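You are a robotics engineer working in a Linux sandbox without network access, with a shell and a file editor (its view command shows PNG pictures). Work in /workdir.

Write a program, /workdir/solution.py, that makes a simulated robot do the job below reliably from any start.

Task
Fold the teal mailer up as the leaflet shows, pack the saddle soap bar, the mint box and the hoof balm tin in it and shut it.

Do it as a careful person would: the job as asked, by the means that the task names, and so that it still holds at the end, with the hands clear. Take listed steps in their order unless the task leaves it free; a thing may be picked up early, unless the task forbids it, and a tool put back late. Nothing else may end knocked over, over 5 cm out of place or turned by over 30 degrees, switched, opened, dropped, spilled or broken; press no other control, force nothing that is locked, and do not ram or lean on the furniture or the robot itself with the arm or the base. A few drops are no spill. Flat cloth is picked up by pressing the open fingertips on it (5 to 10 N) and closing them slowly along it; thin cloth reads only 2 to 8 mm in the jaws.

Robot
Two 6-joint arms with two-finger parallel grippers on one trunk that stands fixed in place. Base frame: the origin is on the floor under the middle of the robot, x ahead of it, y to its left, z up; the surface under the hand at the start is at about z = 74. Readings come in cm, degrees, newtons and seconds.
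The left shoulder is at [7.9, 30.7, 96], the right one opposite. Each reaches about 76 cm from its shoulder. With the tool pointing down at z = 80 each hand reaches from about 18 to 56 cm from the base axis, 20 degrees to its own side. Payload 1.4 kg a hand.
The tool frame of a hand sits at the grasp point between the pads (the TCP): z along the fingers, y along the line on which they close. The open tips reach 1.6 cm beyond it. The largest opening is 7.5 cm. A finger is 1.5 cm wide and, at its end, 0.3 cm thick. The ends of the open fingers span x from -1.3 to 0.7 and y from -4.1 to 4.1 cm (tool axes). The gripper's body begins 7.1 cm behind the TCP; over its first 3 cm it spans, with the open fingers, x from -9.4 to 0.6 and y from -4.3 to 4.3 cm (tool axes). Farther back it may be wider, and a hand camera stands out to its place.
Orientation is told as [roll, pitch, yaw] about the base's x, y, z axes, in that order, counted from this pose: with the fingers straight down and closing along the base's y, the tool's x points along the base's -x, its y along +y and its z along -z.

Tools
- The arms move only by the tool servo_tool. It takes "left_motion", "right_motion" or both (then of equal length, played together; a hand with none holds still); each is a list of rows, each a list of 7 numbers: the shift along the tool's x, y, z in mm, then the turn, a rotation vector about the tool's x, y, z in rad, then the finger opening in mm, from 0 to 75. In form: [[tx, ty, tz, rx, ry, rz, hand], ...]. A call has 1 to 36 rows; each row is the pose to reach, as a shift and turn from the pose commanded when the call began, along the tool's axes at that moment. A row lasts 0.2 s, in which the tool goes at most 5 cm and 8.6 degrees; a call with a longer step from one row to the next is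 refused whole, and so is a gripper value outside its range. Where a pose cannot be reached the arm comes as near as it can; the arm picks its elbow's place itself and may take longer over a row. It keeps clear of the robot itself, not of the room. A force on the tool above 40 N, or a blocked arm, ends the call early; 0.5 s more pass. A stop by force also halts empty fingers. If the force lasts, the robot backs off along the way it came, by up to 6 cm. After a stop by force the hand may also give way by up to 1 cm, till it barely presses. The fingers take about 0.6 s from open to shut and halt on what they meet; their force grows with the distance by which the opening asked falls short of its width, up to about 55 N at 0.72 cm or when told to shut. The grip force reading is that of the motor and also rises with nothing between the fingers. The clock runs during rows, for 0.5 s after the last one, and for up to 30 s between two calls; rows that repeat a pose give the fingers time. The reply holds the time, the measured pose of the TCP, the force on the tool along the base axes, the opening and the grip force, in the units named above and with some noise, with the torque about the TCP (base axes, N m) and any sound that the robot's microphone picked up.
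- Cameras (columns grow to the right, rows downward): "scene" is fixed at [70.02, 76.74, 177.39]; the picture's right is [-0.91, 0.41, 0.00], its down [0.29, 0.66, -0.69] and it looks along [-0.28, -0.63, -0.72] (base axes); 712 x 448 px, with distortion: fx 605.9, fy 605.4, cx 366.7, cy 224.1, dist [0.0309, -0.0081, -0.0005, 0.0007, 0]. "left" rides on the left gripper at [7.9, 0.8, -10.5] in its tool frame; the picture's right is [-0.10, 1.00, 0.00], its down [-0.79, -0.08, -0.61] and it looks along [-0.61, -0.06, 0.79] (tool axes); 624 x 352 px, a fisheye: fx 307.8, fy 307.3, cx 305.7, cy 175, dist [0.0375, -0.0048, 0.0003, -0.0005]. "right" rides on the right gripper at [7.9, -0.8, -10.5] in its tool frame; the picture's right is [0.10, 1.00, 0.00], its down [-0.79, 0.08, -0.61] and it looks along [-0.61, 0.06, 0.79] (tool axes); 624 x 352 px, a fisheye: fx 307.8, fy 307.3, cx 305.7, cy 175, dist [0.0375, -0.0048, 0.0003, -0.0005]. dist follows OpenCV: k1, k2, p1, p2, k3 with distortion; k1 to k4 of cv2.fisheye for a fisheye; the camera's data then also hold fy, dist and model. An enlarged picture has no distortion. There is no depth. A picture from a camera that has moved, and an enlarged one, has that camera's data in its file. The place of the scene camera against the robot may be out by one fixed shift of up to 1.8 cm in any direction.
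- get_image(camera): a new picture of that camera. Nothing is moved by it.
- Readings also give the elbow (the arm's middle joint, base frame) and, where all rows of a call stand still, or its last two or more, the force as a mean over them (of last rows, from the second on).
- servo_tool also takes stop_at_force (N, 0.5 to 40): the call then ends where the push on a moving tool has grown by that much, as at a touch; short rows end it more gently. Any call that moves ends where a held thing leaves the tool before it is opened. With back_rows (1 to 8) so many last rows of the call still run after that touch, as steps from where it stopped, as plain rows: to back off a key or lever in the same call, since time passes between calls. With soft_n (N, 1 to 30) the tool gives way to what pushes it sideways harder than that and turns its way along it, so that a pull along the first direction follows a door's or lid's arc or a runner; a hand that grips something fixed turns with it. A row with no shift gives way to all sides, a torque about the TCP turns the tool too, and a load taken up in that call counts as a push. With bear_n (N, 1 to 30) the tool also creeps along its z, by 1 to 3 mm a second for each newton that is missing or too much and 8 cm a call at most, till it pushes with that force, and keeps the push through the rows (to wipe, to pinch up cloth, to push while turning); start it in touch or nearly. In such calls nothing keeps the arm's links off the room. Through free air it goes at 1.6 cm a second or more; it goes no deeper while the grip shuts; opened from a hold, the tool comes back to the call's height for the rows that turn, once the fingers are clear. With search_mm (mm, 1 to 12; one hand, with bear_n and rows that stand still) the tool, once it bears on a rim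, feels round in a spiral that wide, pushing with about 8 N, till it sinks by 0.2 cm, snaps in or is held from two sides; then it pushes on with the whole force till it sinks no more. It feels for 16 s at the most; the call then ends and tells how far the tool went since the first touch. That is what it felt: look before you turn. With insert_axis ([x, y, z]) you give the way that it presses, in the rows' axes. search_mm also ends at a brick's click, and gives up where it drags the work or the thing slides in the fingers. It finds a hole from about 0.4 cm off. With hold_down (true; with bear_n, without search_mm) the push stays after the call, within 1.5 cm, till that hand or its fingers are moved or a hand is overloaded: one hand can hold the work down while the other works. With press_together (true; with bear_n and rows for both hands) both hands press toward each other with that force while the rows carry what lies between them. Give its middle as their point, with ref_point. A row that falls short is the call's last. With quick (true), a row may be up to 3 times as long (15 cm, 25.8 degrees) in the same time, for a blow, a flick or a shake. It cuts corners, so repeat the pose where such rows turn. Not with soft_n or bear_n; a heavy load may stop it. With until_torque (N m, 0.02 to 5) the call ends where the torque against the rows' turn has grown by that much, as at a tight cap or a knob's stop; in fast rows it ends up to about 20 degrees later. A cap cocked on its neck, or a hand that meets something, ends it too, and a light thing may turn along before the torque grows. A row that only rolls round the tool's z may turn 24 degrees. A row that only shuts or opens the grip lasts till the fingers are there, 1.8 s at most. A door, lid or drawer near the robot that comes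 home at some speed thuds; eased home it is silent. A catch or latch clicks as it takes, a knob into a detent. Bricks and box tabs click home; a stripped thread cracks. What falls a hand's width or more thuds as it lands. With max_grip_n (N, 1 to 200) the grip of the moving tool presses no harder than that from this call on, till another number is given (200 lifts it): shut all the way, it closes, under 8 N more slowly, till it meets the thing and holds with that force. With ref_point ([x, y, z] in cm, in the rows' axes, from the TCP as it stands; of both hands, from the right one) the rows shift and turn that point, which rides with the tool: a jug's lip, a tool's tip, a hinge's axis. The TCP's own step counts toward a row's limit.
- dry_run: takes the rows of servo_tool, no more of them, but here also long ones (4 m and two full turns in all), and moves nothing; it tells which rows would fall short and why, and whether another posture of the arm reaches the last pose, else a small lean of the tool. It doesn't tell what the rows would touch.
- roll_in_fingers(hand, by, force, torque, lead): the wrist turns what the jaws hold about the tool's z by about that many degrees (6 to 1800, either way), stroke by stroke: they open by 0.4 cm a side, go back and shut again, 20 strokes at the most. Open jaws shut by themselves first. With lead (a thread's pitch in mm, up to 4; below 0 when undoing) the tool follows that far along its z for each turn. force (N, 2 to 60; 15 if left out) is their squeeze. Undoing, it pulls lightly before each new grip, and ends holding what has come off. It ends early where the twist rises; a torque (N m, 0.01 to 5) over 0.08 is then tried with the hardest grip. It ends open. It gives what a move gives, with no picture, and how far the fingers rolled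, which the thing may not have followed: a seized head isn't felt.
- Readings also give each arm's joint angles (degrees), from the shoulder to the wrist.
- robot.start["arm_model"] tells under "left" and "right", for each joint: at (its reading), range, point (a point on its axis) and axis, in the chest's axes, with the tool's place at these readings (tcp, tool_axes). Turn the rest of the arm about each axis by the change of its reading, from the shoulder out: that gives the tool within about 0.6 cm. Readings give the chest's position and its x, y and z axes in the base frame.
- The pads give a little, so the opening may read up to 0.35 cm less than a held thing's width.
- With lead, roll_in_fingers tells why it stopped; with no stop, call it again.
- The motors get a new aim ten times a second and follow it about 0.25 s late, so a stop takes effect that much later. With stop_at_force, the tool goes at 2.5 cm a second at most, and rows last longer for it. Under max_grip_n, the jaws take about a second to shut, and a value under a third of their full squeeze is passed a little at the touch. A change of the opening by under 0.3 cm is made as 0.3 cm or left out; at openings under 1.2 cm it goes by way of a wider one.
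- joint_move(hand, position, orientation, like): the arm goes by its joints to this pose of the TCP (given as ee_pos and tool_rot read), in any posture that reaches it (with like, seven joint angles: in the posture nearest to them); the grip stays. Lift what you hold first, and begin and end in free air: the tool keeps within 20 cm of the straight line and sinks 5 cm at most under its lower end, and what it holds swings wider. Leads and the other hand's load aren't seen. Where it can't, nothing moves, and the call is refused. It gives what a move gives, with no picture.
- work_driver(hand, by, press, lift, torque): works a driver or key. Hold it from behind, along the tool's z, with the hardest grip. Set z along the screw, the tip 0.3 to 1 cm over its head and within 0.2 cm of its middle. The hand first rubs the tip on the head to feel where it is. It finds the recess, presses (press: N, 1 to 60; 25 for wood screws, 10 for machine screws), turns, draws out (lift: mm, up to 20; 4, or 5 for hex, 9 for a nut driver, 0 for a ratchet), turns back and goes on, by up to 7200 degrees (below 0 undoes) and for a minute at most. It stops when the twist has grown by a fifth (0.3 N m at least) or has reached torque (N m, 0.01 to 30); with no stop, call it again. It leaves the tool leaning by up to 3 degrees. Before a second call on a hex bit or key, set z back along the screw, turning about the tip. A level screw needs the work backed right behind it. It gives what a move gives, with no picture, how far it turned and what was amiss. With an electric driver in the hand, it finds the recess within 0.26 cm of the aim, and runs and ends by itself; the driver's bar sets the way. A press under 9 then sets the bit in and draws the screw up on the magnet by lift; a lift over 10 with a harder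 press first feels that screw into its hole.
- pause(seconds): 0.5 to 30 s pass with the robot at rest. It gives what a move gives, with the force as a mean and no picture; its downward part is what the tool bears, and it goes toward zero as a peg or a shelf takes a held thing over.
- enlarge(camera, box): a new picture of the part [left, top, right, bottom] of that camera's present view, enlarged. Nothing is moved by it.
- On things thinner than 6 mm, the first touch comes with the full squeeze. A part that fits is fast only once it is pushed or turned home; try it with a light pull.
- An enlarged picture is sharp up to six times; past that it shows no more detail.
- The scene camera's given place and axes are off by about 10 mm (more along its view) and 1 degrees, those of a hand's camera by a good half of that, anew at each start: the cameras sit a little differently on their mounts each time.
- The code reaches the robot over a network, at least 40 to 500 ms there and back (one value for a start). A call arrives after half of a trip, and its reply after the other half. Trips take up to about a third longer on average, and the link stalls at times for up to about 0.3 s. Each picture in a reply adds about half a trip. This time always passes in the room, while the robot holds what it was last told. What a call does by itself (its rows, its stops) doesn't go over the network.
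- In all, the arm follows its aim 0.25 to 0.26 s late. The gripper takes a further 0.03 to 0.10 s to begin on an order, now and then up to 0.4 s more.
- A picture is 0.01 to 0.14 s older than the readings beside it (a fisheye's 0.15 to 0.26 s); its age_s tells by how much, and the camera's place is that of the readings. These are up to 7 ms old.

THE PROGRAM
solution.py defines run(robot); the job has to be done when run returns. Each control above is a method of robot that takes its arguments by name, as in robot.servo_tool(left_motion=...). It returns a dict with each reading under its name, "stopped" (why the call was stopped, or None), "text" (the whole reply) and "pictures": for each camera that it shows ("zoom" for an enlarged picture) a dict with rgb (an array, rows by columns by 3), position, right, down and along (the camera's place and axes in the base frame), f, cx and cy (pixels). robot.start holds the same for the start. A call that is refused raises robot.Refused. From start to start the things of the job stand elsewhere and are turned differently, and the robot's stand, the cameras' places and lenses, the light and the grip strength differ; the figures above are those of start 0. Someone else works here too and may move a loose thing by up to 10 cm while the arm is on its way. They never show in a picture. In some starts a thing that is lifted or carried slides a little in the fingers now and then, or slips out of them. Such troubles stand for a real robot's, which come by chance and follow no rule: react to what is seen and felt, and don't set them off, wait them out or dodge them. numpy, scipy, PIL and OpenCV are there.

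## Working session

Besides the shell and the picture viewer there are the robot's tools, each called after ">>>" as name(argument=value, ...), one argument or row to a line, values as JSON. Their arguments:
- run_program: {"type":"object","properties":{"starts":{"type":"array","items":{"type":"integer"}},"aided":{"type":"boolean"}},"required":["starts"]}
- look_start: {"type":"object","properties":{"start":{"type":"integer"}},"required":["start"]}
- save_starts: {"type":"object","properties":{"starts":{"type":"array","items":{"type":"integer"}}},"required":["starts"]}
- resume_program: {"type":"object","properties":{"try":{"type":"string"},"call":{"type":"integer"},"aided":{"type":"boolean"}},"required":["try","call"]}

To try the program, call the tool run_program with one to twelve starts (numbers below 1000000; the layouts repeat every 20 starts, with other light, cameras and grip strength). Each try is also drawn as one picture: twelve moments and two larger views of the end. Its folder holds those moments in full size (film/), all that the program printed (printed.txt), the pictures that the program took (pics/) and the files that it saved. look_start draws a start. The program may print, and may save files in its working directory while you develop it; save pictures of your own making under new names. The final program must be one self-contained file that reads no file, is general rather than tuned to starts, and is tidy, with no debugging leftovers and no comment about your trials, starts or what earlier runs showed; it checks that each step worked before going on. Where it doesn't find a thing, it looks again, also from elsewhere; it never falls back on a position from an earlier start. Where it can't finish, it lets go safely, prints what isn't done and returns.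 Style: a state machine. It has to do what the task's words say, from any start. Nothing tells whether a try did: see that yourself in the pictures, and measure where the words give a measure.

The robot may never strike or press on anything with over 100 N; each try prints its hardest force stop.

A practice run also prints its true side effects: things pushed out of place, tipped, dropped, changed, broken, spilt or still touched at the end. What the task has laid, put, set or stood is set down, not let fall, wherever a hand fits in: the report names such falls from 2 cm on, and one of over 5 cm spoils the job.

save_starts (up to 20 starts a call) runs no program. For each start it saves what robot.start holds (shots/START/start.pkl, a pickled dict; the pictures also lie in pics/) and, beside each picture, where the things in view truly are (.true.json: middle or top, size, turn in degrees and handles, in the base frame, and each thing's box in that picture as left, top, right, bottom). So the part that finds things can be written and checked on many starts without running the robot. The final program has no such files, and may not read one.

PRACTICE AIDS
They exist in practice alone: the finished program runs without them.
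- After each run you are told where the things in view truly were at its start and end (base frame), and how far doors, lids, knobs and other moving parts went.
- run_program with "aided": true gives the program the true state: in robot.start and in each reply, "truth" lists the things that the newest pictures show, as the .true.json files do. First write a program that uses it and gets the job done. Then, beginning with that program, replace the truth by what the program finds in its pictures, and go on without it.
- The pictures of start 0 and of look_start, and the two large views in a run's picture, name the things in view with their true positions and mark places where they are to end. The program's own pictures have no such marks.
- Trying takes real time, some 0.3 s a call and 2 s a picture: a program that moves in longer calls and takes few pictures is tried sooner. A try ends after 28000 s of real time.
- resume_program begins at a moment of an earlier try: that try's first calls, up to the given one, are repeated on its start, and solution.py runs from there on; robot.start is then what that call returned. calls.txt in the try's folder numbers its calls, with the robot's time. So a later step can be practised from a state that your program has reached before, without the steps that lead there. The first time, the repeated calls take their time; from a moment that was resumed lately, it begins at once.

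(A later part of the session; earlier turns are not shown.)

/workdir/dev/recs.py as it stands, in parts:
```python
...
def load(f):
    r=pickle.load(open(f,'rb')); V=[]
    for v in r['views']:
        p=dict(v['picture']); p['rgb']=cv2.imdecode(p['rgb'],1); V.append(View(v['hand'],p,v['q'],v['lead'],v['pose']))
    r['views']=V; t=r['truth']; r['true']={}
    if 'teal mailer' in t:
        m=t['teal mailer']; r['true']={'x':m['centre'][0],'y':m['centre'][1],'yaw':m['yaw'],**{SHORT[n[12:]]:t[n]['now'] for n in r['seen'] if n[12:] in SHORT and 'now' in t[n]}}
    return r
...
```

```bash
cd /workdir; sed -n 1,290p src/f_job.py
```

```text
# ---------------------------------------------------------------- the job

LOOK = Pose(vec(14, -4, 17), tool(55, (-28, 18)), 7.5)
ASIDE = Pose(vec(25, -4, 16), tool(35, (-20, 10)), 7.5)
SURVEY = [Pose(vec(*tip), tool(yaw, lean), 7.5) for tip, yaw, lean in (
    ((22, -9, 22), 0, (0, 0)), ((30, -4, 21), -65, (8, 8)), ((24, 3, 20), -10, (0, 14)),
    ((17, -5, 21), 70, (-8, 0)), ((15, -6, 15), 30, (-25, 0)))]
CLOSE_VIEWS = [Pose(vec(*tip), tool(yaw, lean), 7.5) for tip, yaw, lean in (
    ((16, 0, 7), 20, (10, 0)), ((8, -9, 8), 0, (0, 28)), ((3, -2, 8), -45, (0, 5)), ((6, 5, 10), 0, (0, 22)),
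    ((5, 0, 8), 0, (-30, 0)), ((6, -5, 9), 45, (-18, 18)), ((8, 0, 8), 80, (-40, 0)), ((10, 3, 10), 60, (0, 0)))]

# Outlines on one side of the mailer: what has to lie on the table, and what the card and the hands take up
# in front of the leaflet.
FOOTING = [(10, -6), (10, 6), (2, -9.5)]
FLAT_OUTLINE = [(0, 28), (7, 27.6), (14, 19.5), (19, 14)]
LEAD_OUTLINE = [(25, 21), (32, 18), (35, 13)]
WORK_OUTLINE = [(0, 20), (12, 21), (25, 21), (35, 17), (41, 3)]

# Boxes (middle X, Y, half width, half depth) that the card sweeps, or in which the fingers pass low over the table.
BLANK_ZONES = [(0, 0, 22.6, 5.4), (0, 4.8, 13.7, 16.3), (0, 24, 7.8, 3.2)]
SHOVEL_ZONE = (18, 14.5, 5.5, 7.5)
WORK_ZONES = [(0, 0.5, 31, 6.5), (0, 15, 14.5, 28.5)]

SHUT = {'lid': 90, 'tuck': 90, 'left wing': 90, 'right wing': 90}
TRIES, MORE_TRIES = 4, {'shift': 12, 'look': 12, 'wing': 7}
LEAST_AGREEMENT = 0.55


def outline(mailer, points, sides=(-1, 1)):
    return mailer.world([(side * x, y, 0) for side in sides for x, y in points])


class Plan:
    """The place for the first creases, which need the most room, the place for all the rest,
    and the hand that leads the first creases."""

    def __init__(self, ground):
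        self.ground = ground
        grid = [SQUARE.but({'x': x, 'y': y, 'yaw': yaw})
                for x in np.arange(29.5, 42) for y in np.arange(-8, 9, 2) for yaw in (-95, -90, -85)]
        self.first, self.lead = min(((mailer, hand) for hand in ('right', 'left') for mailer in grid), key=self.flat_cost)
        self.work = min(grid, key=lambda mailer: self.cost(mailer, outline(mailer, WORK_OUTLINE), 1.2))

    def cost(self, mailer, reach, x_spread):
        lack = (np.maximum(-on_map(self.ground.room, reach), 0).max()
                + np.maximum(0.5 - on_map(self.ground.table, outline(mailer, FOOTING)), 0).max())
        return (4 * lack + ((mailer['x'] - SQUARE['x']) / x_spread) ** 2
                + (mailer['y'] / 5) ** 2 + ((mailer['yaw'] + 90) / 4) ** 2)

    def flat_cost(self, choice):
        mailer, hand = choice
        reach = np.vstack([outline(mailer, FLAT_OUTLINE), outline(mailer, LEAD_OUTLINE, [SIDE[hand]])])
        return self.cost(mailer, reach, 6)

    def clearance(self, points, blank):
        """How far points lie from where the card and the fingers have yet to pass; blank is the mailer while flat."""
        zones = [(self.work, zone) for zone in WORK_ZONES]
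        if blank:
            zones.append((self.first, vec(SIDE[self.lead], 1, 1, 1) * SHOVEL_ZONE))
            zones += [(blank.toward(self.first, part), zone) for part in (0.25, 0.5, 0.75, 1) for zone in BLANK_ZONES]
        beyond = np.array([np.abs(mailer.local(points)[..., :2] - zone[:2]) - zone[2:] for mailer, zone in zones])
        return (np.linalg.norm(np.maximum(beyond, 0), axis=-1) + np.minimum(beyond.max(-1), 0)).min(0)

    def parking_place(self, item, spot, others, blank, farthest):
        """The nearest place for this thing that is out of the way, handy and clear of the others."""
        hand, points = hand_for(spot.centre), MAP_POINTS.reshape(-1, 3)
        reach = np.linalg.norm((points - arm_base(SIDE[hand]))[:, :2], axis=1)
        handy = (reach > 28) & (reach < farthest) & (SIDE[hand] * points[:, 1] < -10) & (points[:, 0] > 26)
        points, reach = points[handy], reach[handy]
        covered = footprint(item, points, bearing(hand, points))
        clear, inside = self.clearance(covered, blank).min(-1), on_map(self.ground.table, covered).min(-1)
        lacks = [(2 - clear) / 2, 5 * (1.2 - clear), (4 - inside) / 4, 5 * (0.5 - inside), 32 - reach, 30 - points[:, 0]]
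        for other, (centre, heading, _) in others.items():
            apart = beside_item(other, vec(*centre[:2], heading)[None], covered.reshape(1, -1, 3)[..., :2])
            apart = apart.reshape(len(points), -1).min(-1)
            lacks += [(4 - apart) / 2, 10 * (2.2 - apart)]
        cost = 10 * np.maximum(lacks, 0).sum(0) + np.linalg.norm(points - spot.centre, axis=1) + np.abs(reach - 40) / 2
        return points[cost.argmin()]


class Job(Moves):
    """A state machine: after each step it looks, and the next state follows from what it then finds undone."""

    def __init__(self, robot):
        super().__init__(Rig(robot), None)
        self.carrier = Carrier(self.rig)
        self.sessions, self.calibrated, self.lost = [], False, False
        self.ground = self.plan = self.lead = self.tin_hand = None
        self.spots, self.packed, self.locked = {}, set(), set()
        self.tries = Counter()

    def run(self):
        while state := self.next_state():
            self.tries[state] += 1
            if self.tries[state] > MORE_TRIES.get(state[0], TRIES):
                print('Not done:', ' '.join(state).replace('_', ' '), 'and what follows it.')
                return
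            self.attempt(state)

    def attempt(self, state):
        try:
            getattr(self, state[0])(*state[1:])
        except (Setback, self.rig.robot.Refused) as setback:
            print(' '.join(state), '-', setback)
            self.recover()

    def next_state(self):
        mailer = self.mailer
        if mailer is None:
            return ('survey',)
        if self.lost:
            return ('look',)
        ears = {hand: min(mailer[f'{hand} front ear'], mailer[f'{hand} back ear']) for hand in HANDS}
        begun, flat = max(ears.values()) > 40, self.flat()
        if len(self.packed) == len(ITEMS) and self.opening() < 60:
            return None if self.opening() < 4 else ('press',) if self.opening() < 31 else ('close',)
        for item in ITEMS:
            if not self.locked and self.tries['park', item.name] < TRIES and self.in_the_way(item):
                return 'park', item.name
        if not mailer.near(self.plan.first if flat else self.plan.work, 2.2, 4.5):
            return ('shift',)
        if not self.calibrated:
            return ('calibrate',)
        if flat:
            return ('crease',)
        for wall in ('back', 'front'):
            if not begun and mailer[wall] < 80 - 4 * self.tries[wall + '_wall',]:
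                return (wall + '_wall',)
        for hand in (OTHER[self.lead], self.lead):
            if ears[hand] < 78 and mailer[f'{hand} outer'] < 70 and self.curl(hand) < HALF_ROLLED:
                return 'ears', hand
        if not self.rolled(self.lead) and mailer['back'] < 79 - 2 * self.tries['back_upright',]:
            return ('back_upright',)
        for hand in (self.lead, OTHER[self.lead]):
            if not self.rolled(hand):
                return 'side', hand
            if hand not in self.locked and self.tries['lock', hand] < 3:
                return 'lock', hand
        for item in ITEMS:
            if item.name not in self.packed:
                return 'pack', item.name
        if mailer['tuck'] < 71 - 3 * self.tries['tuck',] and min(mailer[f'{hand} wing'] for hand in HANDS) < 40:
            return ('tuck',)
        for hand in HANDS:
            if mailer[f'{hand} wing'] < 87 - self.tries['wing', hand] / 3:
                return 'wing', hand
        for hand in HANDS:
            if mailer[f'{hand} wing'] > 95 + 1.5 * self.tries['square_wing', hand]:
                return 'square_wing', hand
        return ('close',)

    def rolled(self, hand):
        return self.mailer[f'{hand} outer'] > 80 and self.curl(hand) > 165

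    def flat(self):
        """The mailer, as long as its front and back creases are not broken."""
        if min(self.mailer['back'] - 22, self.mailer['front'] - 7) < 0:
            return self.mailer

    def in_the_way(self, item):
        spot = self.spots.get(item)
        return not spot or self.plan.clearance(footprint(item, spot.centre, spot.heading), self.flat()).min() < 0.5

    def at_work_place(self):
        return self.mailer.near(self.plan.work, 5, 20)

    # ------------------------------------------------------------ looking

    def others(self, item):
        return {other: spot for other, spot in self.spots.items() if other != item}

    def around(self, item=None):
        return Surroundings(self.rig.hands, self.mailer, self.others(item), self.ground)

    def both(self, pose, mailer=None, **options):
        goals = {hand: self.placed(hand, pose, mailer or self.stand()) for hand in HANDS}
        self.rig.move({hand: self.around().route(hand, goal) if self.ground else self.rig.hands[hand].sweep(goal)
                       for hand, goal in goals.items()}, speed=3.5, turn=7, **options)

    def stand(self):
        """The frame for looking and waiting: the mailer's, as far as that is safe for the hands."""
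        return SQUARE.but({'x': np.clip(self.mailer['x'], 34, 41), 'y': np.clip(self.mailer['y'], -8, 8)})

    def look(self, expected=None):
        """Finds the mailer anew, starting from the creases' expected angles; if need be, from elsewhere too."""
        self.mailer, self.lost, views = self.mailer.but(expected or {}), True, []
        for pose in (LOOK, SURVEY[0], SURVEY[3]):
            self.both(pose, rest=5)
            views += [self.rig.view(hand) for hand in HANDS]
            mailer, agreement = self.measure(views, self.mailer)
            if agreement < LEAST_AGREEMENT:
                mailer, agreement = self.measure(views, search_near(views, self.mailer))
            if agreement >= LEAST_AGREEMENT:
                self.mailer, self.lost = mailer, False
                return
        raise Setback('the mailer is not to be made out')

    def measure(self, views, expected):
        fixed = [name for hand in self.locked for name in side_creases(hand)]
        return estimate(views, expected, [name for name in CREASES if name not in fixed])

    def check_in_place(self, hand):
        """Makes sure, with this hand's camera, that the mailer still stands where it was last seen."""
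        mailer, agreement = self.measure([self.rig.view(hand)], self.mailer)
        if agreement < LEAST_AGREEMENT - 0.2 or not mailer.near(self.mailer, 1.8, 8):
            raise Setback('the mailer has moved')

    def in_box(self, points):
        return np.all(np.abs(self.mailer.local(points)[..., :2]) < (8, 4.6), -1)

    def find(self, item, views, boxed=False):
        if boxed:
            return find_item(item, views, self.in_box, CARD)
        return find_item(item, views, lambda points: on_map(self.ground.table, points) > 0)

    def fit_arms(self, blank, views):
        """Adds these views of the flat blank to the arms' calibration; gives the blank's true place."""
        sessions = self.sessions + [(blank, [view for view in views if fit_camera(view, blank) > 50])]
        for _ in range(2):
            if min(sum(view.hand == hand for view in sessions[-1][1]) for hand in HANDS) < 2:
                raise Setback('too few pictures show the blank')
            blanks, misfits = calibrate(self.rig.hands, sessions)
            good = iter(misfits < 3)
            sessions = [(blank, [view for view in views if next(good)]) for blank, (_, views) in zip(blanks, sessions)]
            if misfits.max() < 3:
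                break
        self.sessions = sessions
        self.rig.wait()
        for view in views:
            arm = self.rig.hands[view.hand]
            view.eye, view.axes = arm.camera(view.q + arm.deviation(view.q, view.lead))
        for arm in self.rig.hands.values():
            arm.recalibrated(self.rig.reply)
        return blanks[-1]

    def survey(self):
        views = []
        for pose in SURVEY:
            self.both(pose, SQUARE, rest=5)
            views += [self.rig.view(hand) for hand in HANDS]
        blank = search_blank(views)
        if blank is None:
            raise Setback('no flat mailer is in sight')
        self.mailer = self.fit_arms(blank, views)
        self.ground = Ground(views, self.mailer)
        self.plan = Plan(self.ground)
        self.lead = self.plan.lead
        self.spots = {item: spot for item in ITEMS if (spot := self.find(item, views))}

    def calibrate(self):
        views, stand = [], self.stand().but({'x': max(self.mailer['x'], 36)})
        self.both(ASIDE)
        for hand, arm in self.rig.hands.items():
            for pose in [self.placed(hand, pose, stand) for pose in CLOSE_VIEWS] + [self.placed(hand, LOOK, self.stand())]:
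                if arm.ease(pose) > 0:
                    self.rig.move({hand: [pose]}, speed=3, turn=6, rest=5)
                    views.append(self.rig.view(hand))
            self.go(hand, ASIDE, speed=3.5)
        self.mailer = self.fit_arms(self.mailer, views)
        self.calibrated = True
        self.look()

    def recover(self):
        """Lets go and backs out the way that the fingers came; the mailer has then to be found anew."""
        self.lost = self.mailer is not None
        for _ in range(3):
            try:
                return self.back_out()
            except (Setback, self.rig.robot.Refused) as setback:
                print('backing out -', setback)

    def back_out(self):
        rig, paths = self.rig, {}
        if rig.adrift:
            rig.regain()
        if rig.laden:
            self.carrier.put_aside(rig.laden)
        for hand, arm in rig.hands.items():
            held = rig.at(hand).gap
            free = Pose(arm.pose.tip, arm.pose.R, min(held + 2, 7.5) if held > 0.1 else 0)
            away = [free._replace(tip=free.tip - back * free.R[:, 2] + rise * EZ) for back, rise in ((8, 1), (5, 1), (0, 5))]
            low = free.tip[2] < TABLE + 18
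            paths[hand] = [free._replace(gap=arm.pose.gap), free, free, max(away, key=lambda pose: min(arm.ease(pose), 0)) if low else free]
        rig.move(paths, speed=1.5)

    # ------------------------------------------------------------ folding

    def shift(self, goal=None):
```

```bash
cd /workdir; sed -n 290,560p src/f_job.py; cat dev/w.py
```

```text
    def shift(self, goal=None):
        mailer, goal = self.mailer, goal or (self.plan.first if self.flat() else self.plan.work)
        if mailer['front'] > 60:
            free = [hand for hand in (self.lead, OTHER[self.lead]) if mailer[f'{hand} outer'] < 25 or self.rolled(hand)]
            hand = max(free or HANDS, key=lambda hand: min(12, self.rig.hands[hand].ease(
                *(self.placed(hand, self.astride_front(4, away), place) for place in (mailer, goal) for away in (0, 9)))))
            self.rig.move({OTHER[hand]: [self.placed(OTHER[hand], ASIDE, self.stand())]})
            self.drag_by_wall(hand, goal)
        else:
            self.drag(goal, [(12.5, 0), (19, 0)] + ([(11, 8), (10.5, 17)] if mailer['back'] < 12 else []))
        self.look()

    def crease(self):
        """Breaks the front and the back crease, from under the lid."""
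        lead, other = self.lead, OTHER[self.lead]
        cramped = np.clip((34.5 - self.mailer['x']) / 5, 0, 1)
        self.go(lead, Pose(vec(20, 10, 12), tool(10, (-15, 12)), 3.5))
        self.hold(other, 7, 15.5, 21, 3 + 12 * sind(self.mailer['back']), (-33, 8), 0.2)
        if self.mailer[f'{lead} wing'] < 8:
            self.scoop_wing(lead)
        self.slide_under_lid(lead)
        if self.where(lead)[0] > 7.8:
            raise Setback('the finger did not get under the lid')
        self.let_go(other, 3)
        self.hold(other, 2, -7.4, 22, 2.5, (-30 + 12 * cramped, -12 * cramped))
        self.tip_base(lead)
        self.let_go(other, 4)
        self.hold(other, 6.5, 0.3, 23, 3, (-35, 10 - 5 * cramped))
        self.raise_back_wall(lead)
        self.let_go(other, 8)
        self.go(lead, Pose(vec(21, 8, 12), tool(20, (-45, 10)), 7.5))
        self.look({'front': 18, 'back': 42, f'{lead} wing': 14})

    def back_wall(self):
        lead, other = self.lead, OTHER[self.lead]
        self.go(lead, Pose(vec(23, 5, 14), tool(50, (-48, 5)), 7.5))
        self.hold(other, 5.5, -1.5, 22, 4, (-38, 12))
        self.bend_back_wall(lead, 11 + 4 * self.tries['back_wall',])
        self.let_go(other, 8)
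        self.look({'back': 87, 'lid': -38, 'left back ear': -34, 'right back ear': -34})

    def front_wall(self):
        lead, other = self.lead, OTHER[self.lead]
        self.go(lead, Pose(vec(17, -10, 10), tool(85, (-38, 8))))
        self.hold(other, 5.5, 1.8, 22, 5)
        self.bend_front_wall(lead, 8 + 4 * self.tries['front_wall',])
        self.let_go(other, 10)
        self.look({'front': 87, 'left front ear': -14, 'right front ear': -14})

    def ears(self, hand):
        other, due = OTHER[hand], [wall for wall in ('front', 'back') if self.mailer[f'{hand} {wall} ear'] < 78]
        self.go(hand, Pose(vec(22, -2, 11), tool(10, (-48, 0))))
        self.clasp(other)
        self.mailer = self.mailer.but({'front': 90})
        for wall in due:
            self.fold_ear(hand, wall)
        self.go(hand, Pose(vec(22, 0, 12), tool(30, (-40, 0))))
        self.unclasp(other)
        self.look({'front': 84, 'back': min(self.mailer['back'], 72), **{f'{hand} {wall} ear': 93 for wall in due}})

    def back_upright(self):
        """Else the back ears stand too high for the side walls to roll over them."""
        lead, other = self.lead, OTHER[self.lead]
        self.go(lead, Pose(vec(22, 4, 11), tool(10, (-48, 10))))
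        self.clasp(other)
        self.right_back_wall(lead)
        self.go(lead, Pose(vec(22, 4, 12), tool(30, (-40, 0))))
        self.unclasp(other)
        self.look({'back': 83})

    def side(self, hand):
        other, clicks = OTHER[hand], self.rig.clicks
        self.go(hand, Pose(vec(22, -1, 11), tool(10, (-48, 10))))
        self.clasp(other)
        self.roll_side(hand)
        if self.curl(hand) > HALF_ROLLED:
            self.palm_side(hand)
            self.unclasp(hand, 7.5)
            self.unclasp(other)
        else:
            self.unclasp(other)
            self.go(other, Pose(vec(22, -3, 14), tool(0, (-25, 15)), 5))
            self.lock_side(hand)
            self.unclasp(hand, 7.5)
        self.tries['lock', hand] = 0
        if self.rig.clicks > clicks:
            self.locked.add(hand)
        self.look({'front': 88, 'back': 88, **{f'{hand} {part}': 90 for part in ('outer', 'top', 'inner', 'front ear', 'back ear')}})

    def lock(self, hand):
        clicks = self.rig.clicks
        self.go(OTHER[hand], ASIDE)
        if self.tries['lock', hand] > 1:
            self.seat_tab(hand)
        if self.rig.clicks == clicks:
            self.press_ridge(hand)
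        if self.rig.clicks > clicks:
            self.locked.add(hand)
        self.look()

    def tuck(self):
        """One hand holds the lid upright while the other folds the tuck flap and the wing on its side."""
        holder = min(HANDS, key=lambda hand: (self.mailer[f'{hand} wing'] > 40, SIDE[hand] * (self.mailer['y'] + 1.5) < 0))
        other = OTHER[holder]
        self.go(holder, Pose(vec(24, 3, 15), tool(45, (-45, 0)), 7.5))
        self.clasp(other, force=12, height=3, opening=4)
        self.clasp_lid(holder)
        self.unclasp(other)
        self.go(other, Pose(vec(12, 1, 24), tool(80, (-45, 12)), 4.5))
        self.fold_tuck(other, 117 + 7 * self.tries['tuck',])
        self.go(other, Pose(vec(16, 1, 21), tool(50, (-55, 10))))
        if self.mailer[f'{other} wing'] < 84:
            self.go(other, Pose(vec(20, 7, 16), tool(10, (-65, 10))))
            self.fold_wing(other, 156, 0.7)
        self.stand_lid(holder)
        self.unclasp(holder)
        self.look({'lid': -4, 'tuck': 74, f'{other} wing': 92})

    def wing(self, hand):
        other = OTHER[hand]
        self.go(hand, Pose(vec(24, 7, 15), tool(30, (-60, 10))))
        self.clasp(other, force=14, height=3, opening=4)
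        lean, unbent = -self.mailer['lid'], self.mailer[f'{hand} wing'] < 40
        self.fold_wing(hand, 170, np.interp(lean, (6, 18), (2.45, 1.65)), 0.35 + 5.2 * sind(max(lean - 6, 0)) * unbent)
        self.unclasp(other)
        self.look({f'{hand} wing': 88})

    def square_wing(self, hand):
        self.go(OTHER[hand], ASIDE)
        self.ease_wing(hand)
        self.look({f'{hand} wing': 89})

    def over_lid(self):
        """Brings the nearer hand over the lid and the other one aside."""
        hand = 'right' if self.mailer['y'] < 1.5 else 'left'
        self.go(OTHER[hand], ASIDE)
        self.go(hand, Pose(vec(14, 0, 23), tool(70, (-40, 10)), 6))
        return hand

    def close(self):
        hand = self.over_lid()
        self.take_lid(hand)
        self.lower_lid(hand)
        self.press_lid(hand, 12)
        self.look(SHUT)

    def press(self):
        hand = self.over_lid()
        self.go(hand, self.pressing_lid(self.opening() + 25, 0))
        self.go(hand, self.pressing_lid(self.opening(), 2), speed=0.8)
        self.press_lid(hand, 12 + 3 * self.tries['press',])
        self.look(SHUT)

    # ------------------------------------------------------------ packing

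    def locate(self, item, hand=None):
        """Looks for a thing with this hand's camera, and then from one place after another till it is seen well."""
        self.spots.pop(item, None)
        spot, views = hand and self.find(item, [self.rig.view(hand)]), []
        for pose in SURVEY[:4]:
            if spot and spot.fit > 0.6:
                break
            self.both(pose, SQUARE, rest=5)
            views += [self.rig.view(hand) for hand in HANDS]
            spot = self.find(item, views) or spot
        if not spot:
            raise Setback(f'the {item.name} is not in sight')
        self.spots[item] = spot
        return spot

    def look_closely(self, item, grasp, tolerance):
        """Whether the hand's camera finds the thing where the grasp expects it (None: nowhere); and the grasp set right."""
        found = self.find(item, [self.rig.view(grasp.hand)])
        if not found:
            return None, grasp
        shift, self.spots[item] = found.centre - self.spots[item].centre, found
        turn = wrap(found.heading - grasp.heading, 180) if item.length > item.width else 0
        return bool(np.linalg.norm(shift) < tolerance and abs(turn) < 12), grasp._replace(heading=grasp.heading + turn)

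    def pick(self, item, leans=LEANS):
        """Finds the thing and takes it once a close look agrees. If no grip fits, the mailer's lid is first
        drawn from over it, or else it is slid within reach."""
        misses = 0
        self.both(ASIDE)
        for _ in range(7):
            spot, around = self.spots.get(item) or self.locate(item), self.around(item)
            grasp, (x, y, _) = around.grasp(item, spot, leans), self.mailer.local(spot.centre)
            if grasp is None and self.mailer['front'] > 60 and self.at_work_place() and abs(x) < 19 and 3 < y < 28:
                self.shift(self.mailer.but({'y': self.mailer['y'] + np.copysign(np.clip(22 - abs(x), 8, 16), x)}))
                self.both(ASIDE)
                continue
            if grasp is None:
                self.locate(item, self.carrier.fetch(item, spot, around.slide(item, spot, leans), around))
                continue
            self.carrier.hover(grasp, spot, around)
            agreed, grasp = self.look_closely(item, grasp, 2.0)
            if agreed is None and misses < 2:
                misses += 1
                self.locate(item)
            elif agreed is not False:       # from low down the sheen may hide its colour; the grip will tell
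                self.carrier.reach_round(grasp, self.spots[item])
                agreed, grasp = self.look_closely(item, grasp, 1.2)
                if agreed is not False:
                    spot = self.spots.pop(item)
                    self.carrier.take(item, grasp, spot)
                    return grasp, spot
                self.carrier.back_off(grasp.hand)
        raise Setback(f'the {item.name} could not be taken')

    def park(self, name):
        item = next(item for item in ITEMS if item.name == name)
        if item not in self.spots:
            self.locate(item)
        if self.in_the_way(item):
            self.set_aside(item, *self.pick(item))

    def set_aside(self, item, grasp, spot):
        goal = self.plan.parking_place(item, spot, self.others(item), self.flat(), 49 + min(grasp.lean, 15) / 3)
        grasp = grasp._replace(heading=bearing(grasp.hand, goal))
        self.carrier.carry(item, grasp, goal, self.around())
        self.carrier.set_down(item, grasp, goal)
        self.locate(item, grasp.hand)
        self.both(ASIDE)

    def pack(self, name):
        """The boxes go in side by side against the back wall, and the tin beside them, on the side that it comes from."""
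        item = next(item for item in ITEMS if item.name == name)
        tin = item.length == item.width
        if not self.tin_hand:
            self.tin_hand = hand_for((self.spots.get(ITEMS[-1]) or self.locate(ITEMS[-1])).centre)
        side = SIDE[self.tin_hand]
        if self.tries['pack', name] > 1 and self.check_packed(item, self.tin_hand):
            return
        if tin:
            self.make_room(self.tin_hand)
        grasp, spot = self.pick(item, LEANS[:2] if tin else LEANS)
        if not self.at_work_place():
            return self.set_aside(item, grasp, spot)
        hand, mailer = grasp.hand, self.mailer
        grasp = grasp._replace(heading=mailer['yaw'] + 90 + 90 * side * tin)
        slot, beside = mailer.world(side * item.slot * EX), mailer.world(vec(19 * SIDE[hand], -1, 0))
        self.carrier.carry(item, grasp, beside, self.around())
        self.check_in_place(OTHER[hand])
        self.rig.move({hand: [over(place, grasp, HEIGHT + 1.8, 0) for place in (beside, slot)]}, rest=4)
        self.carrier.set_down(item, grasp, slot, CARD, mailer.R @ (-0.8 * side * EX if tin else 1.1 * EY))
        self.check_packed(item, hand)

    def check_packed(self, item, hand):
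        """Looks into the box from above, and then at the mailer."""
        self.go(OTHER[hand], ASIDE)
        self.go(hand, Pose(vec(2, -1.5, 15), tool(0, (0, 8)), 7.5), rest=4)
        view = self.rig.view(hand)
        self.look()
        if self.find(item, [view], True):
            self.packed.add(item.name)
        return item.name in self.packed

    def make_room(self, hand):
        """Opens the fingers between the side wall and the boxes, which slides these together and away from it."""
        def pose(z, inner, outer):
            return Pose(vec((inner + outer) / 2, 1.1, z), tool(0, (0, 15)), outer - inner)

        self.go(OTHER[hand], ASIDE)
        self.go(hand, pose(10, 4.9, 6.1))
        self.go(hand, pose(1, 4.9, 6.1), speed=1.5, rest=1)
        self.go(hand, pose(1, 2.2, 7), speed=0.3, rest=2)
        self.go(hand, pose(1, 3, 6.6), pose(11, 3, 6.6), speed=1.5)


def run(robot):
    Job(robot).run()
import io
ZOOM=(); WATCH=('lid','tuck','left wing','right wing'); STOP=None; SNAP=False; TRACE=(); FIRST=None; COUNT=None; QUIET=()
def dumps(obj):
    class P(pickle.Pickler):
        def persistent_id(s,o):
            if isinstance(o,Spy): return 'robot'
            if isinstance(o,type) and globals().get(o.__name__) is o: return o.__name__
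    f=io.BytesIO(); P(f).dump(obj); return f.getvalue()
def loads(b,robot=None):
    class U(pickle.Unpickler):
        def persistent_load(s,n): return robot if n=='robot' else globals()[n]
    return U(io.BytesIO(b)).load()
def pack_view(v): return dict(hand=v.hand,picture=dict(rgb=cv2.imencode('.png',v.rgb)[1],f=v.focal[0],fy=v.focal[1],cx=v.centre[0],cy=v.centre[1],dist=v.lens[:-1][::-1]),q=v.q,lead=v.lead,pose=(v.eye,v.axes))
def brief(m,seen=None): return f"M({m['x']:.1f},{m['y']:.1f},{m['yaw']:.0f}) "+' '.join(f"{abbr(k)}{'=' if seen is None or k in seen else '~'}{m[k]:.0f}" for k in NAMES[1:] if abs(m[k])>2.5)
class Dev(Job):
    off={k:0 for k in PLACE}; state=()
    @property
    def spy(s): return s.rig.robot
    def record(s,kind,views,**more):
        pickle.dump(dict(kind=kind,state=s.state,n=s.spy.n,views=[pack_view(v) for v in views],truth=s.spy.truth,seen=s.seen(views),off=s.off,mailer=s.mailer and s.mailer.values,**more),open(f'rec_{s.spy.n:03d}_{kind}.pkl','wb'))
    def seen(s,views): return {n for v in views for n in getattr(v,'names',())}
    def aided(s): return 'teal mailer' in s.spy.truth
    def fit_arms(s,blank,views):
        s.record('cal',views,blank=blank.values,arms={h:(a.errors,a.seat) for h,a in s.rig.hands.items()}); m=super().fit_arms(blank,views)
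        if s.aided(): t=s.spy.mailer(); s.off={k:m[k]-t[k] for k in PLACE}
        print('  cal',len(s.sessions[-1][1]),'of',len(views),brief(m),'off',np.array(list(s.off.values()))); return m
    def survey(s):
        super().survey(); print('  places',brief(s.plan.first),brief(s.plan.work),s.lead)
    lost=False
    def measure(s,views,expected):
        s.record('look',views); m,s.agreement=super().measure(views,expected); err=''
        if s.aided():
            t=s.spy.mailer(); seen={SHORT.get(n[12:]) for n in s.seen(views)}
            err=f"| {np.array([m[k]-t[k]-s.off[k] for k in PLACE])} "+' '.join(f'{abbr(k)}{m[k]-t[k]:+.0f}' for k in NAMES[1:] if k in seen and abs(m[k]-t[k])>5)
        print(f'  saw a{s.agreement:.2f}',brief(m),err); return m,s.agreement
    def find(s,item,views,boxed=False):
        s.record('find'+item.name[0],views,item=item.name,level=TABLE+CARD*boxed); t=s.spy.truth.get(item.name) if item.name in s.seen(views) else None
        spot=super().find(item,views,boxed)
        print('  find',item.name.split()[-2],spot and f'{(s.mailer.local(spot.centre) if boxed else spot.centre)[:2]} {spot.heading:.0f} f{spot.fit:.2f}',*(('err',spot.centre[:2]-t['centre'][:2]) if t and spot else ())); return spot
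    def attempt(s,state):
        if STOP and state[0] in STOP: print('stop before',state); raise SystemExit
        s.done=getattr(s,'done',0)+1
        if COUNT and s.done>COUNT: raise SystemExit
        s.state=state; print(f'{s.spy.n} t{s.spy.time:.0f}',*state); super().attempt(state)
        s.keep()
    def keep(s):
        for _,views in s.sessions:
            for v in views: [v.__dict__.pop(k,0) for k in list(v.__dict__) if getattr(v.__dict__[k],'size',0)>1000]
        s.rig.reply={k:v for k,v in s.rig.reply.items() if k not in('pictures','truth')}
        open(f'ck_{s.spy.n:03d}.pkl','wb').write(pickle.dumps(dict(n=s.spy.n,time=s.spy.time,job=dumps(s),truth=s.spy.truth,scene={k:v for k,v in s.spy.scene.items() if k!='rgb'})))
_view=Rig.view
def view(rig,hand,picture=None):
    v=_view(rig,hand,picture); v.names=list(getattr(rig.robot,'new',())); return v
Rig.view=view
_move=Rig.move
def move(rig,paths,**o):
    f=sys._getframe(1); names=[]
    while f: names.append((f.f_code.co_name,f.f_lineno)); f=f.f_back
    names=[n for n in names if n[0] not in('go','move')]; hit=[n for n in names if n[0] in TRACE]
    try: _move(rig,paths,**o)
    finally:
        if hit:
            m=JOB.mailer; n=rig.robot.n
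            for h in HANDS:
                p,w=rig.at(h),rig.hands[h].pose; k=vec(SIDE[h],1,1)
                if h in paths or np.abs(p.tip-w.tip).max()>.6: print(f"    {n} {names[0][0]} {h[0]}{'' if h in paths else '(idle)'} tip={(m.local(p.tip)*k).round(1)} e={((p.tip-w.tip)@m.R*k).round(1)} dR={(logrot(p.R@w.R.T)@m.R).round(0)} g={p.gap:.2f}")
            if SNAP and hit[0][0] not in QUIET:
                new={}
                if SNAP is True or 'z' in SNAP: zoom(rig.robot,m,*ZOOM); new.update(rig.robot.new)
                for h in HANDS:
                    if SNAP is not True and h[0] in SNAP: rig.robot.get_image(camera=h); new.update(rig.robot.new)
                t=new.get('teal mailer'); print('       ',t and f"M({t['centre'][0]},{t['centre'][1]},{t['centre'][2]},{t['yaw']:.0f})",' '.join(f"{abbr(SHORT[n[12:]])}={t['now']:.0f}" for n,t in new.items() if SHORT.get(n[12:]) in WATCH))
Rig.move=move
def zoom(spy,m,at=(0,3,5),half=17):
    c=spy.scene; d=m.world(at)-c['position']; z=d@c['along']; u=c['cx']+c['f']*(d@c['right'])/z; v=c['cy']+c['f']*(d@c['down'])/z; r=half*c['f']/z
    spy.enlarge(camera='scene',box=[int(b) for b in (max(0,u-r*1.5),max(0,v-r),min(712,u+r*1.5),min(448,v+r))])
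def begin(robot):
    if not CHECKPOINTS: return Dev(Spy(robot))
    D=[pickle.loads(zlib.decompress(base64.b64decode(c))) for c in CHECKPOINTS]; J=[(d,loads(d['job'],Spy(robot,d['n']))) for d in D]
    d,job=min(J,key=lambda j:abs(j[1].rig.reply['time']-robot.start['time'])); spy=job.rig.robot; spy.scene=d['scene']
    if spy.truth or 'truth' in robot.start: spy.truth=d['truth']
    job.spots={next((i for i in ITEMS if i.name==k),k):v for k,v in job.spots.items()}; job.done=0; job.tries.clear(); return job
@logged
def run(robot):
    global JOB
    JOB=job=begin(robot)
    try:
        if FIRST: FIRST(job)
        job.run(); print(f'end {job.spy.n} t{job.spy.time:.0f}')
    except SystemExit: pass
```

```bash
cd /workdir; export OMP_NUM_THREADS=1; cat dev/est.py; cat dev/lab.py; cat dev/lg.sh; cat dev/fv.py; cat dev/fr.py
```

```text
exec(open('/workdir/dev/recs.py').read())
def job(f):
    r=load(f); e=Mailer(r['mailer']); t0=time.time(); fixed=[k for h in HANDS if e[h+' outer']>80 and r['state']!=('side',h) for k in side_creases(h)]; m,a=estimate(r['views'],e,[k for k in CREASES if k not in fixed]); T=r['true']
    err=np.array([m[k]-T[k]-r['off'][k] for k in PLACE]) if T else ''
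    return f"{f.split('runs/')[1][:-9]} {'-'.join(r['state'])[:10]} {time.time()-t0:.0f}s a{a:.2f} {err} {brief(m).split(') ')[1]} |"+' '.join(f'{abbr(k)}{m[k]-T[k]:+.0f}' for k in CREASES if k in T and abs(m[k]-T[k])>3.5),[draw(v,m,1.2) for v in r['views']]
if __name__=='__main__':
    from multiprocessing import Pool
    F=[f for a in sys.argv[1:] for f in sorted(glob.glob(f'/workdir/runs/{a}_look.pkl'))]; R=Pool(2).map(job,F,1)
    for t,_ in R: print(t)
    montage([i for _,I in R[:4] for i in I],'/workdir/view/a.png',2,1,[t[:20] for t,I in R[:4] for i in I])
import glob,numpy as np
from scipy.spatial import cKDTree
exec(''.join(open(f).read() for f in sorted(glob.glob('/workdir/src/*.py')))); np.set_printoptions(precision=2,suppress=True,linewidth=200)
MV=Moves(None,None)
def M(x=38,y=0,yaw=-90,**k): return Mailer({'x':x,'y':y,'yaw':yaw,**{a.replace('_',' '):b for a,b in k.items()}})
def margin(pose,m,hand='right',full=False):
    p=MV.placed(hand,pose,m); r=inverse(SIDE[hand],p.tip-p.R@TIP,p.R); return r if full else r[1]
exec(open('/workdir/dev/body.py').read())
_g=np.stack([*np.meshgrid(np.arange(-23,23,.3),np.arange(-12,28,.3))],-1).reshape(-1,2); _n=panel_at(_g); _g,_n=np.c_[_g[_n>=0],np.full((_n>=0).sum(),CARD/2)],_n[_n>=0]
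def card_tree(m,skip=()):
    k=~np.isin(_n,[NAMES.index(a) for a in skip]); return cKDTree(m.place(_n[k],_g[k])),_n[k]
def room(c):
    k=c[:,4]<6; e=c[k]
    return (np.minimum(np.linalg.norm(np.maximum(np.abs(e[:,:3]-vec(0,0,80))-vec(17.3,43,5),0),axis=1),np.hypot(np.maximum(np.hypot(e[:,0]-6,np.abs(e[:,1])-30)-6.5,0),np.maximum(e[:,2]-98,0)))-e[:,3]*np.where(e[:,4]==4,1.28,1)).min()
def body(pose,m,hand='right',fine=True):
    p=MV.placed(hand,pose,m); q,mg=inverse(SIDE[hand],p.tip-p.R@TIP,p.R); return cloud(SIDE[hand],q,pose.gap,fine),mg
def clearance(pose,m,tree,hand='right',tip=False):
    c,_=body(pose,m,hand); H=c if tip else c[c[:,4]>0]
    d,j=tree[0].query(H[:,:3]); d=d-H[:,3]-CARD/2; i=d.argmin(); z=(H[:,2]-H[:,3]-TABLE).min()
    return (round(d[i],2),PART[int(H[i,4])],NAMES[tree[1][j[i]]]) if d[i]<z else (round(z,2),'','table')
def apart(a,b):
    d,j=cKDTree(b[b[:,3]==0,:3]).query(a[:,:3]); r=(d-a[:,3]).min(); bb=b[b[:,3]>0]
    return min(r,(np.linalg.norm(a[:,None,:3]-bb[None,:,:3],axis=-1)-a[:,None,3]-bb[None,:,3]).min())
#!/bin/bash
# lg.sh RUN_startN [from] [to]: compact log
awk -v a=${2:-0} -v b=${3:-9999} '/^[0-9]+ t[0-9]+ /{n=$1} n>=a && n<=b' /workdir/runs/$1/log.txt | sed "s/ \['.*//; s/ \[\".*//; s/[lr][fb]e=\(89\|9[01]\) //g; s/[lr][oti]=90 //g; s/front=\(89\|9[01]\) //; s/back=\(89\|9[01]\) //; s/ [lr]t+[6-9] [lr]i-[6-9]//g; s/  */ /g; s/; the commanded pose is now the measured one//" | cut -c1-${W:-200}
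"""fv.py rec... : item records with tint -> view/a.png"""
exec(open('/workdir/dev/recs.py').read())
import glob
ims=[]
for f in sys.argv[1:]:
    for g in sorted(glob.glob('/workdir/runs/'+f+'*')):
        r=load(g); it=next(i for i in ITEMS if i.name==r['item'])
        for v in r['views']:
            t=tint(v,it); im=v.rgb[...,::-1].copy()
            c,_=cv2.findContours((t>.5).astype(np.uint8),cv2.RETR_LIST,cv2.CHAIN_APPROX_NONE); cv2.drawContours(im,c,-1,(255,0,255),1)
            cv2.putText(im,g.split('/runs/')[1][:-4],(4,14),0,.45,(0,0,255),1); ims.append(im)
n=2 if len(ims)<=6 else 3
while len(ims)%n: ims.append(0*ims[0])
cv2.imwrite('/workdir/view/a.png',np.vstack([np.hstack(ims[i:i+n]) for i in range(0,len(ims),n)]))
"""fr.py letter glob...: regression of find_item on records"""
exec(open('/workdir/dev/recs.py').read())
import glob
from multiprocessing import Pool
def job(g):
    r=load(g); it=next(i for i in ITEMS if i.name==r['item']); t=r['truth'].get(it.name) if it.name in r['seen'] else None
    m=Mailer(r['mailer']); boxed=r['level']>74.1
    sp=find_item(it,r['views'],(lambda p:np.all(np.abs(m.local(p)[...,:2])<(8,4.6),-1)) if boxed else (lambda p:(p[...,0]>19)&(p[...,0]<75)&(np.abs(p[...,1])<60)),CARD*boxed)
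    n=g.split('/runs/')[1].replace('_start','_').replace('rec_','')[:-10]
    if sp is None: return f"{n}{'B'*boxed}:MISS" if t else f'{n}:none'
    if not t: return f'{n}:?{sp.centre[:2].round()}f{sp.fit:.2f}'
    e=np.linalg.norm(sp.centre[:2]-t['centre'][:2]-vec(r['off']['x'],r['off']['y']))
    return f"{n}{'B'*boxed}:{e:.1f}/f{sp.fit:.2f}"
if __name__=='__main__':
    G=sorted(f for p in sys.argv[2:] for f in glob.glob(f'/workdir/runs/{p}*/rec_*find{sys.argv[1]}.pkl'))
    G=[g for g in G if not('104_start4' in g and int(g[-13:-10])>285) and not('104_start0' in g and int(g[-13:-10])>330) and not('083_start7' in g and int(g[-13:-10])>240)]
    print('  '.join(Pool(2).map(job,G)))
```

```bash
cd /workdir; dev/lg.sh 122_start54 270 420 | cut -c1-200
```

```text
275 t753 pack mint box
 find mint [55.05 41.75] 88 f0.86 err [ 2.05 -0.75]
 find mint None
 find mint [55.5 44.65] 74 f0.50 err [2.5 2.15]
 find mint [55.1 42.9] 86 f0.66 err [2.1 0.4]
 find mint None
 find mint [55.5 44.65] 74 f0.49 err [2.5 2.15]
 find mint [55.1 42.85] 85 f0.66 err [2.1 0.35]
 find mint None
 find mint [54.8 53.05] 87 f0.63 err [ 1.8 10.55]
 find mint None
 find mint None
pack mint box - the mint box is not in the fingers
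308 t842 look
 saw a0.81 M(39.2,0.1,-93) lid=-50 rw=8 | [ 0.07 -0.07 -0.21] rt+10 ri-9
311 t849 pack mint box
 saw a0.81 M(39.2,0.1,-93) lid=-49 rw=8 | [ 0.07 -0.06 -0.23] rt+10 ri-9
 find mint None
 find mint [55.55 44.95] 72 f0.45 err [2.55 2.45]
 find mint [55. 42.35] 88 f0.65 err [ 2. -0.15]
 find mint None
 find mint [55.1 43.35] 73 f0.46 err [2.1 0.85]
 find mint [55.1 42.85] 84 f0.65 err [2.1 0.35]
 find mint None
 find mint [54.75 42.45] 73 f0.48 err [ 1.75 -0.05]
 find mint [55.05 42.85] 85 f0.64 err [2.05 0.35]
 find mint None
 find mint [55.4 57.05] 88 f0.79 err [ 2.4 14.55]
 find mint None
 find mint None
pack mint box - the mint box is not in the fingers
352 t946 look
 saw a0.80 M(39.2,0.1,-93) lid=-49 rw=7 | [ 0.09 -0.11 -0.24] rt+10 ri-9
355 t953 pack mint box
 saw a0.79 M(39.2,0.1,-93) lid=-49 rw=7 | [ 0.07 -0.08 -0.25] rt+10 ri-9
 find mint None
 find mint [55.5 44.6] 73 f0.49 err [2.5 2.1]
 find mint [55.1 42.85] 85 f0.64 err [2.1 0.35]
 find mint None
 find mint [55.7 44.95] 74 f0.52 err [2.7 2.45]
 find mint [55.1 42.8] 84 f0.65 err [2.1 0.3]
 find mint None
 find mint [54.75 42.45] 73 f0.49 err [ 1.75 -0.05]
 find mint [55.1 42.85] 85 f0.65 err [2.1 0.35]
 find mint None
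 find mint [54.85 54. ] 89 f0.70 err [ 1.85 11.5 ]
 find mint None
 find mint None
pack mint box - the mint box is not in the fingers
396 t1052 look
 saw a0.79 M(39.2,0.1,-93) lid=-49 rw=8 | [ 0.09 -0.07 -0.23] rt+10 ri-9
399 t1059 pack mint box
 saw a0.78 M(39.2,0.1,-93) lid=-49 rw=8 | [ 0.09 -0.07 -0.24] rt+10 ri-9
 find mint None
 find mint [55.5 45. ] 72 f0.46 err [2.5 2.5]
 find mint [55.15 42.8 ] 84 f0.66 err [2.15 0.3 ]
 find mint None
 find mint [55.55 44.65] 74 f0.52 err [2.55 2.15]
 find mint [55.1 42.9] 86 f0.65 err [2.1 0.4]
 find mint None
 find mint [54.65 42.45] 72 f0.49 err [ 1.65 -0.05]
 find mint [55. 42.35] 88 f0.65 err [ 2. -0.15]
 find mint None
 find mint [54. 52.8] 90 f0.70 err [ 1. 10.3]
 find mint None
 find mint None
pack mint box - the mint box is not in the fingers
```

```bash
cd /workdir; export OMP_NUM_THREADS=1; grep -n "mint\|park" runs/122_start54/log.txt | head -20 | cut -c1-160; ls runs/122_start54/ | grep findm | head -20; python3 - <<'E'
import pickle,glob
for f in sorted(glob.glob('runs/122_start54/rec_*'))[:400]:
    r=pickle.load(open(f,'rb')); t=r['truth'].get('mint box')
    s=str(t and {k:t[k] for k in t if k in('centre','yaw','size')})
    if s!=globals().get('last'): print(f[-20:],s); last=s
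E
```

```text
4:  find mint [57.   41.85] 91 f0.82 err [ 1.   -0.65]
43:275 t753 pack mint box
44:  find mint [55.05 41.75] 88 f0.86 err [ 2.05 -0.75]
45:  find mint None
46:  find mint [55.5  44.65] 74 f0.50 err [2.5  2.15]
47:  find mint [55.1 42.9] 86 f0.66 err [2.1 0.4]
48:  find mint None
49:  find mint [55.5  44.65] 74 f0.49 err [2.5  2.15]
50:  find mint [55.1  42.85] 85 f0.66 err [2.1  0.35]
51:  find mint None
52:  find mint [54.8  53.05] 87 f0.63 err [ 1.8  10.55]
53:  find mint None
54:  find mint None
55:pack mint box - the mint box is not in the fingers
58:311 t849 pack mint box
60:  find mint None
61:  find mint [55.55 44.95] 72 f0.45 err [2.55 2.45]
62:  find mint [55.   42.35] 88 f0.65 err [ 2.   -0.15]
63:  find mint None
64:  find mint [55.1  43.35] 73 f0.46 err [2.1  0.85]
rec_016_findm.pkl
rec_280_findm.pkl
rec_282_findm.pkl
rec_285_findm.pkl
rec_288_findm.pkl
rec_290_findm.pkl
rec_293_findm.pkl
rec_296_findm.pkl
rec_298_findm.pkl
rec_300_findm.pkl
rec_303_findm.pkl
rec_305_findm.pkl
rec_317_findm.pkl
rec_321_findm.pkl
rec_324_findm.pkl
rec_326_findm.pkl
rec_329_findm.pkl
rec_332_findm.pkl
rec_334_findm.pkl
rec_337_findm.pkl
rt54/rec_015_cal.pkl {'centre': [56.0, 42.5, 74.8], 'size': [7.6, 4.0, 1.7], 'yaw': -89.0}
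54/rec_280_findm.pkl {'centre': [53.0, 42.5, 76.0], 'size': [7.6, 4.0, 1.7], 'yaw': -91.0}
```

```bash
cd /workdir; export OMP_NUM_THREADS=1; dev/lg.sh 122_start54 0 275 | cut -c1-150; ls runs/122_start54 runs/122_start54/film | grep -v "rec_\|ck_"; python3 dev/fv.py 122_start54/rec_016_findm; cp view/a.png view/b.png;  python3 dev/fv.py 122_start54/rec_280_findm 122_start54/rec_282_findm 122_start54/rec_285_findm 122_start54/rec_300_findm
```

```text
0 t0 survey
 cal 9 of 10 M(26.4,11.3,-61) off [ 0.81 -0.38 -0.31]
 find soap [41.2 38.9] 44 f0.85 err [ 1.1 -0.3]
 find mint [57. 41.85] 91 f0.82 err [ 1. -0.65]
 find balm [ 21.95 -24.75] 0 f0.68 err [0.65 0.05]
 places M(33.5,0.0,-90) M(38.5,0.0,-90) right
16 t27 shift
 saw a0.91 M(31.5,2.1,-83) lfe=3 | [-0.22 0.02 -0.48] 
27 t58 shift
 saw a0.88 M(33.4,0.1,-88) | [-0.24 0.04 0.08] 
37 t84 calibrate
 cal 18 of 18 M(33.3,-0.1,-88) off [ 0.49 -0.52 -0.4 ]
 saw a0.90 M(33.3,-0.1,-88) | [-0.03 -0.01 -0.01] 
80 t172 crease
 saw a0.87 M(33.0,0.3,-89) front=20 back=37 tuck=-4 lfe=4 rfe=3 rw=9 | [ 0.04 -0.01 -0.18] 
109 t254 shift
 saw a0.91 M(38.3,0.0,-89) front=20 back=33 lfe=3 lbe=3 rw=10 | [ 0.01 -0.07 -0.64] 
119 t280 back_wall
 saw a0.89 M(38.3,-0.2,-90) front=20 back=86 lid=-37 lfe=5 lbe=-35 rfe=3 rbe=-34 rw=9 | [ 0. -0.12 -0.53] 
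136 t337 front_wall
 saw a0.90 M(38.5,-0.3,-90) front=87 back=87 lid=-38 lfe=-16 lbe=-34 li=4 rfe=-16 rbe=-33 rw=9 ri=3 | [ 0.15 -0.06 -0.37] 
149 t384 ears left
 saw a0.87 M(39.3,-0.4,-90) front=87 back=79 lid=-40 lfe=100 li=4 rfe=-17 rbe=-31 rw=9 ro=-3 ri=3 | [ 0.08 -0.16 0.1 ] 
169 t450 ears right
 saw a0.85 M(39.8,-0.3,-89) front=88 back=66 lid=-42 lfe=102 li=4 rfe=100 rw=8 ri=5 | [ 0.13 -0.17 0.13] 
189 t515 side right
 ! 212 stopped in row 7 (right hand): the held thing left the tool
 ! 214 None
 saw a0.81 M(40.6,0.6,-89) front=88 lid=-43 lfe=103 li=5 rw=8 | [ 0.09 -0.03 -0.28] rt+10 ri-9
218 t600 side left
 ! 234 stopped in row 17 (left hand): the held thing left the tool
 ! 239 stopped in row 7 (left hand): the held thing left the tool
 ! 241 None
 saw a0.79 M(41.5,-0.0,-89) lid=-43 rw=8 | [ 0.03 -0.1 -0.52] rt+10 ri-9
245 t679 shift
 saw a0.78 M(39.1,-0.3,-91) lid=-43 rw=8 | [ 0.1 -0.03 0.21] rt+10 ri-9
255 t704 pack saddle soap bar
 find soap [41.2 38.6] 44 f0.86 err [ 1.1 -0.6]
 find soap [41.15 38.45] 43 f0.85 err [ 1.05 -0.75]
 saw a0.80 M(39.3,-0.1,-91) lid=-43 rw=7 | [ 0.26 0.09 -0.06] rt+10
 saw a0.76 M(39.2,0.1,-93) lid=-49 rw=7 | [ 0.06 -0.04 -0.26] rt+10 ri-9
 find soap [-4.13 1.4 ] 178 f0.84 err [ 0.75 -0.8 ]
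275 t753 pack mint box
 find mint [55.05 41.75] 88 f0.86 err [ 2.05 -0.75]
 find mint None
 find mint [55.5 44.65] 74 f0.50 err [2.5 2.15]
 find mint [55.1 42.9] 86 f0.66 err [2.1 0.4]
 find mint None
 find mint [55.5 44.65] 74 f0.49 err [2.5 2.15]
 find mint [55.1 42.85] 85 f0.66 err [2.1 0.35]
 find mint None
 find mint [54.8 53.05] 87 f0.63 err [ 1.8 10.55]
 find mint None
 find mint None
pack mint box - the mint box is not in the fingers
runs/122_start54:
calls.txt
film
film.png
log.txt
pics
printed.txt
solution.py

runs/122_start54/film:
00_0s.png
01_45s.png
02_93s.png
03_139s.png
04_194s.png
05_276s.png
06_352s.png
07_496s.png
08_686s.png
09_849s.png
10_999s.png
11_1166s.png
```

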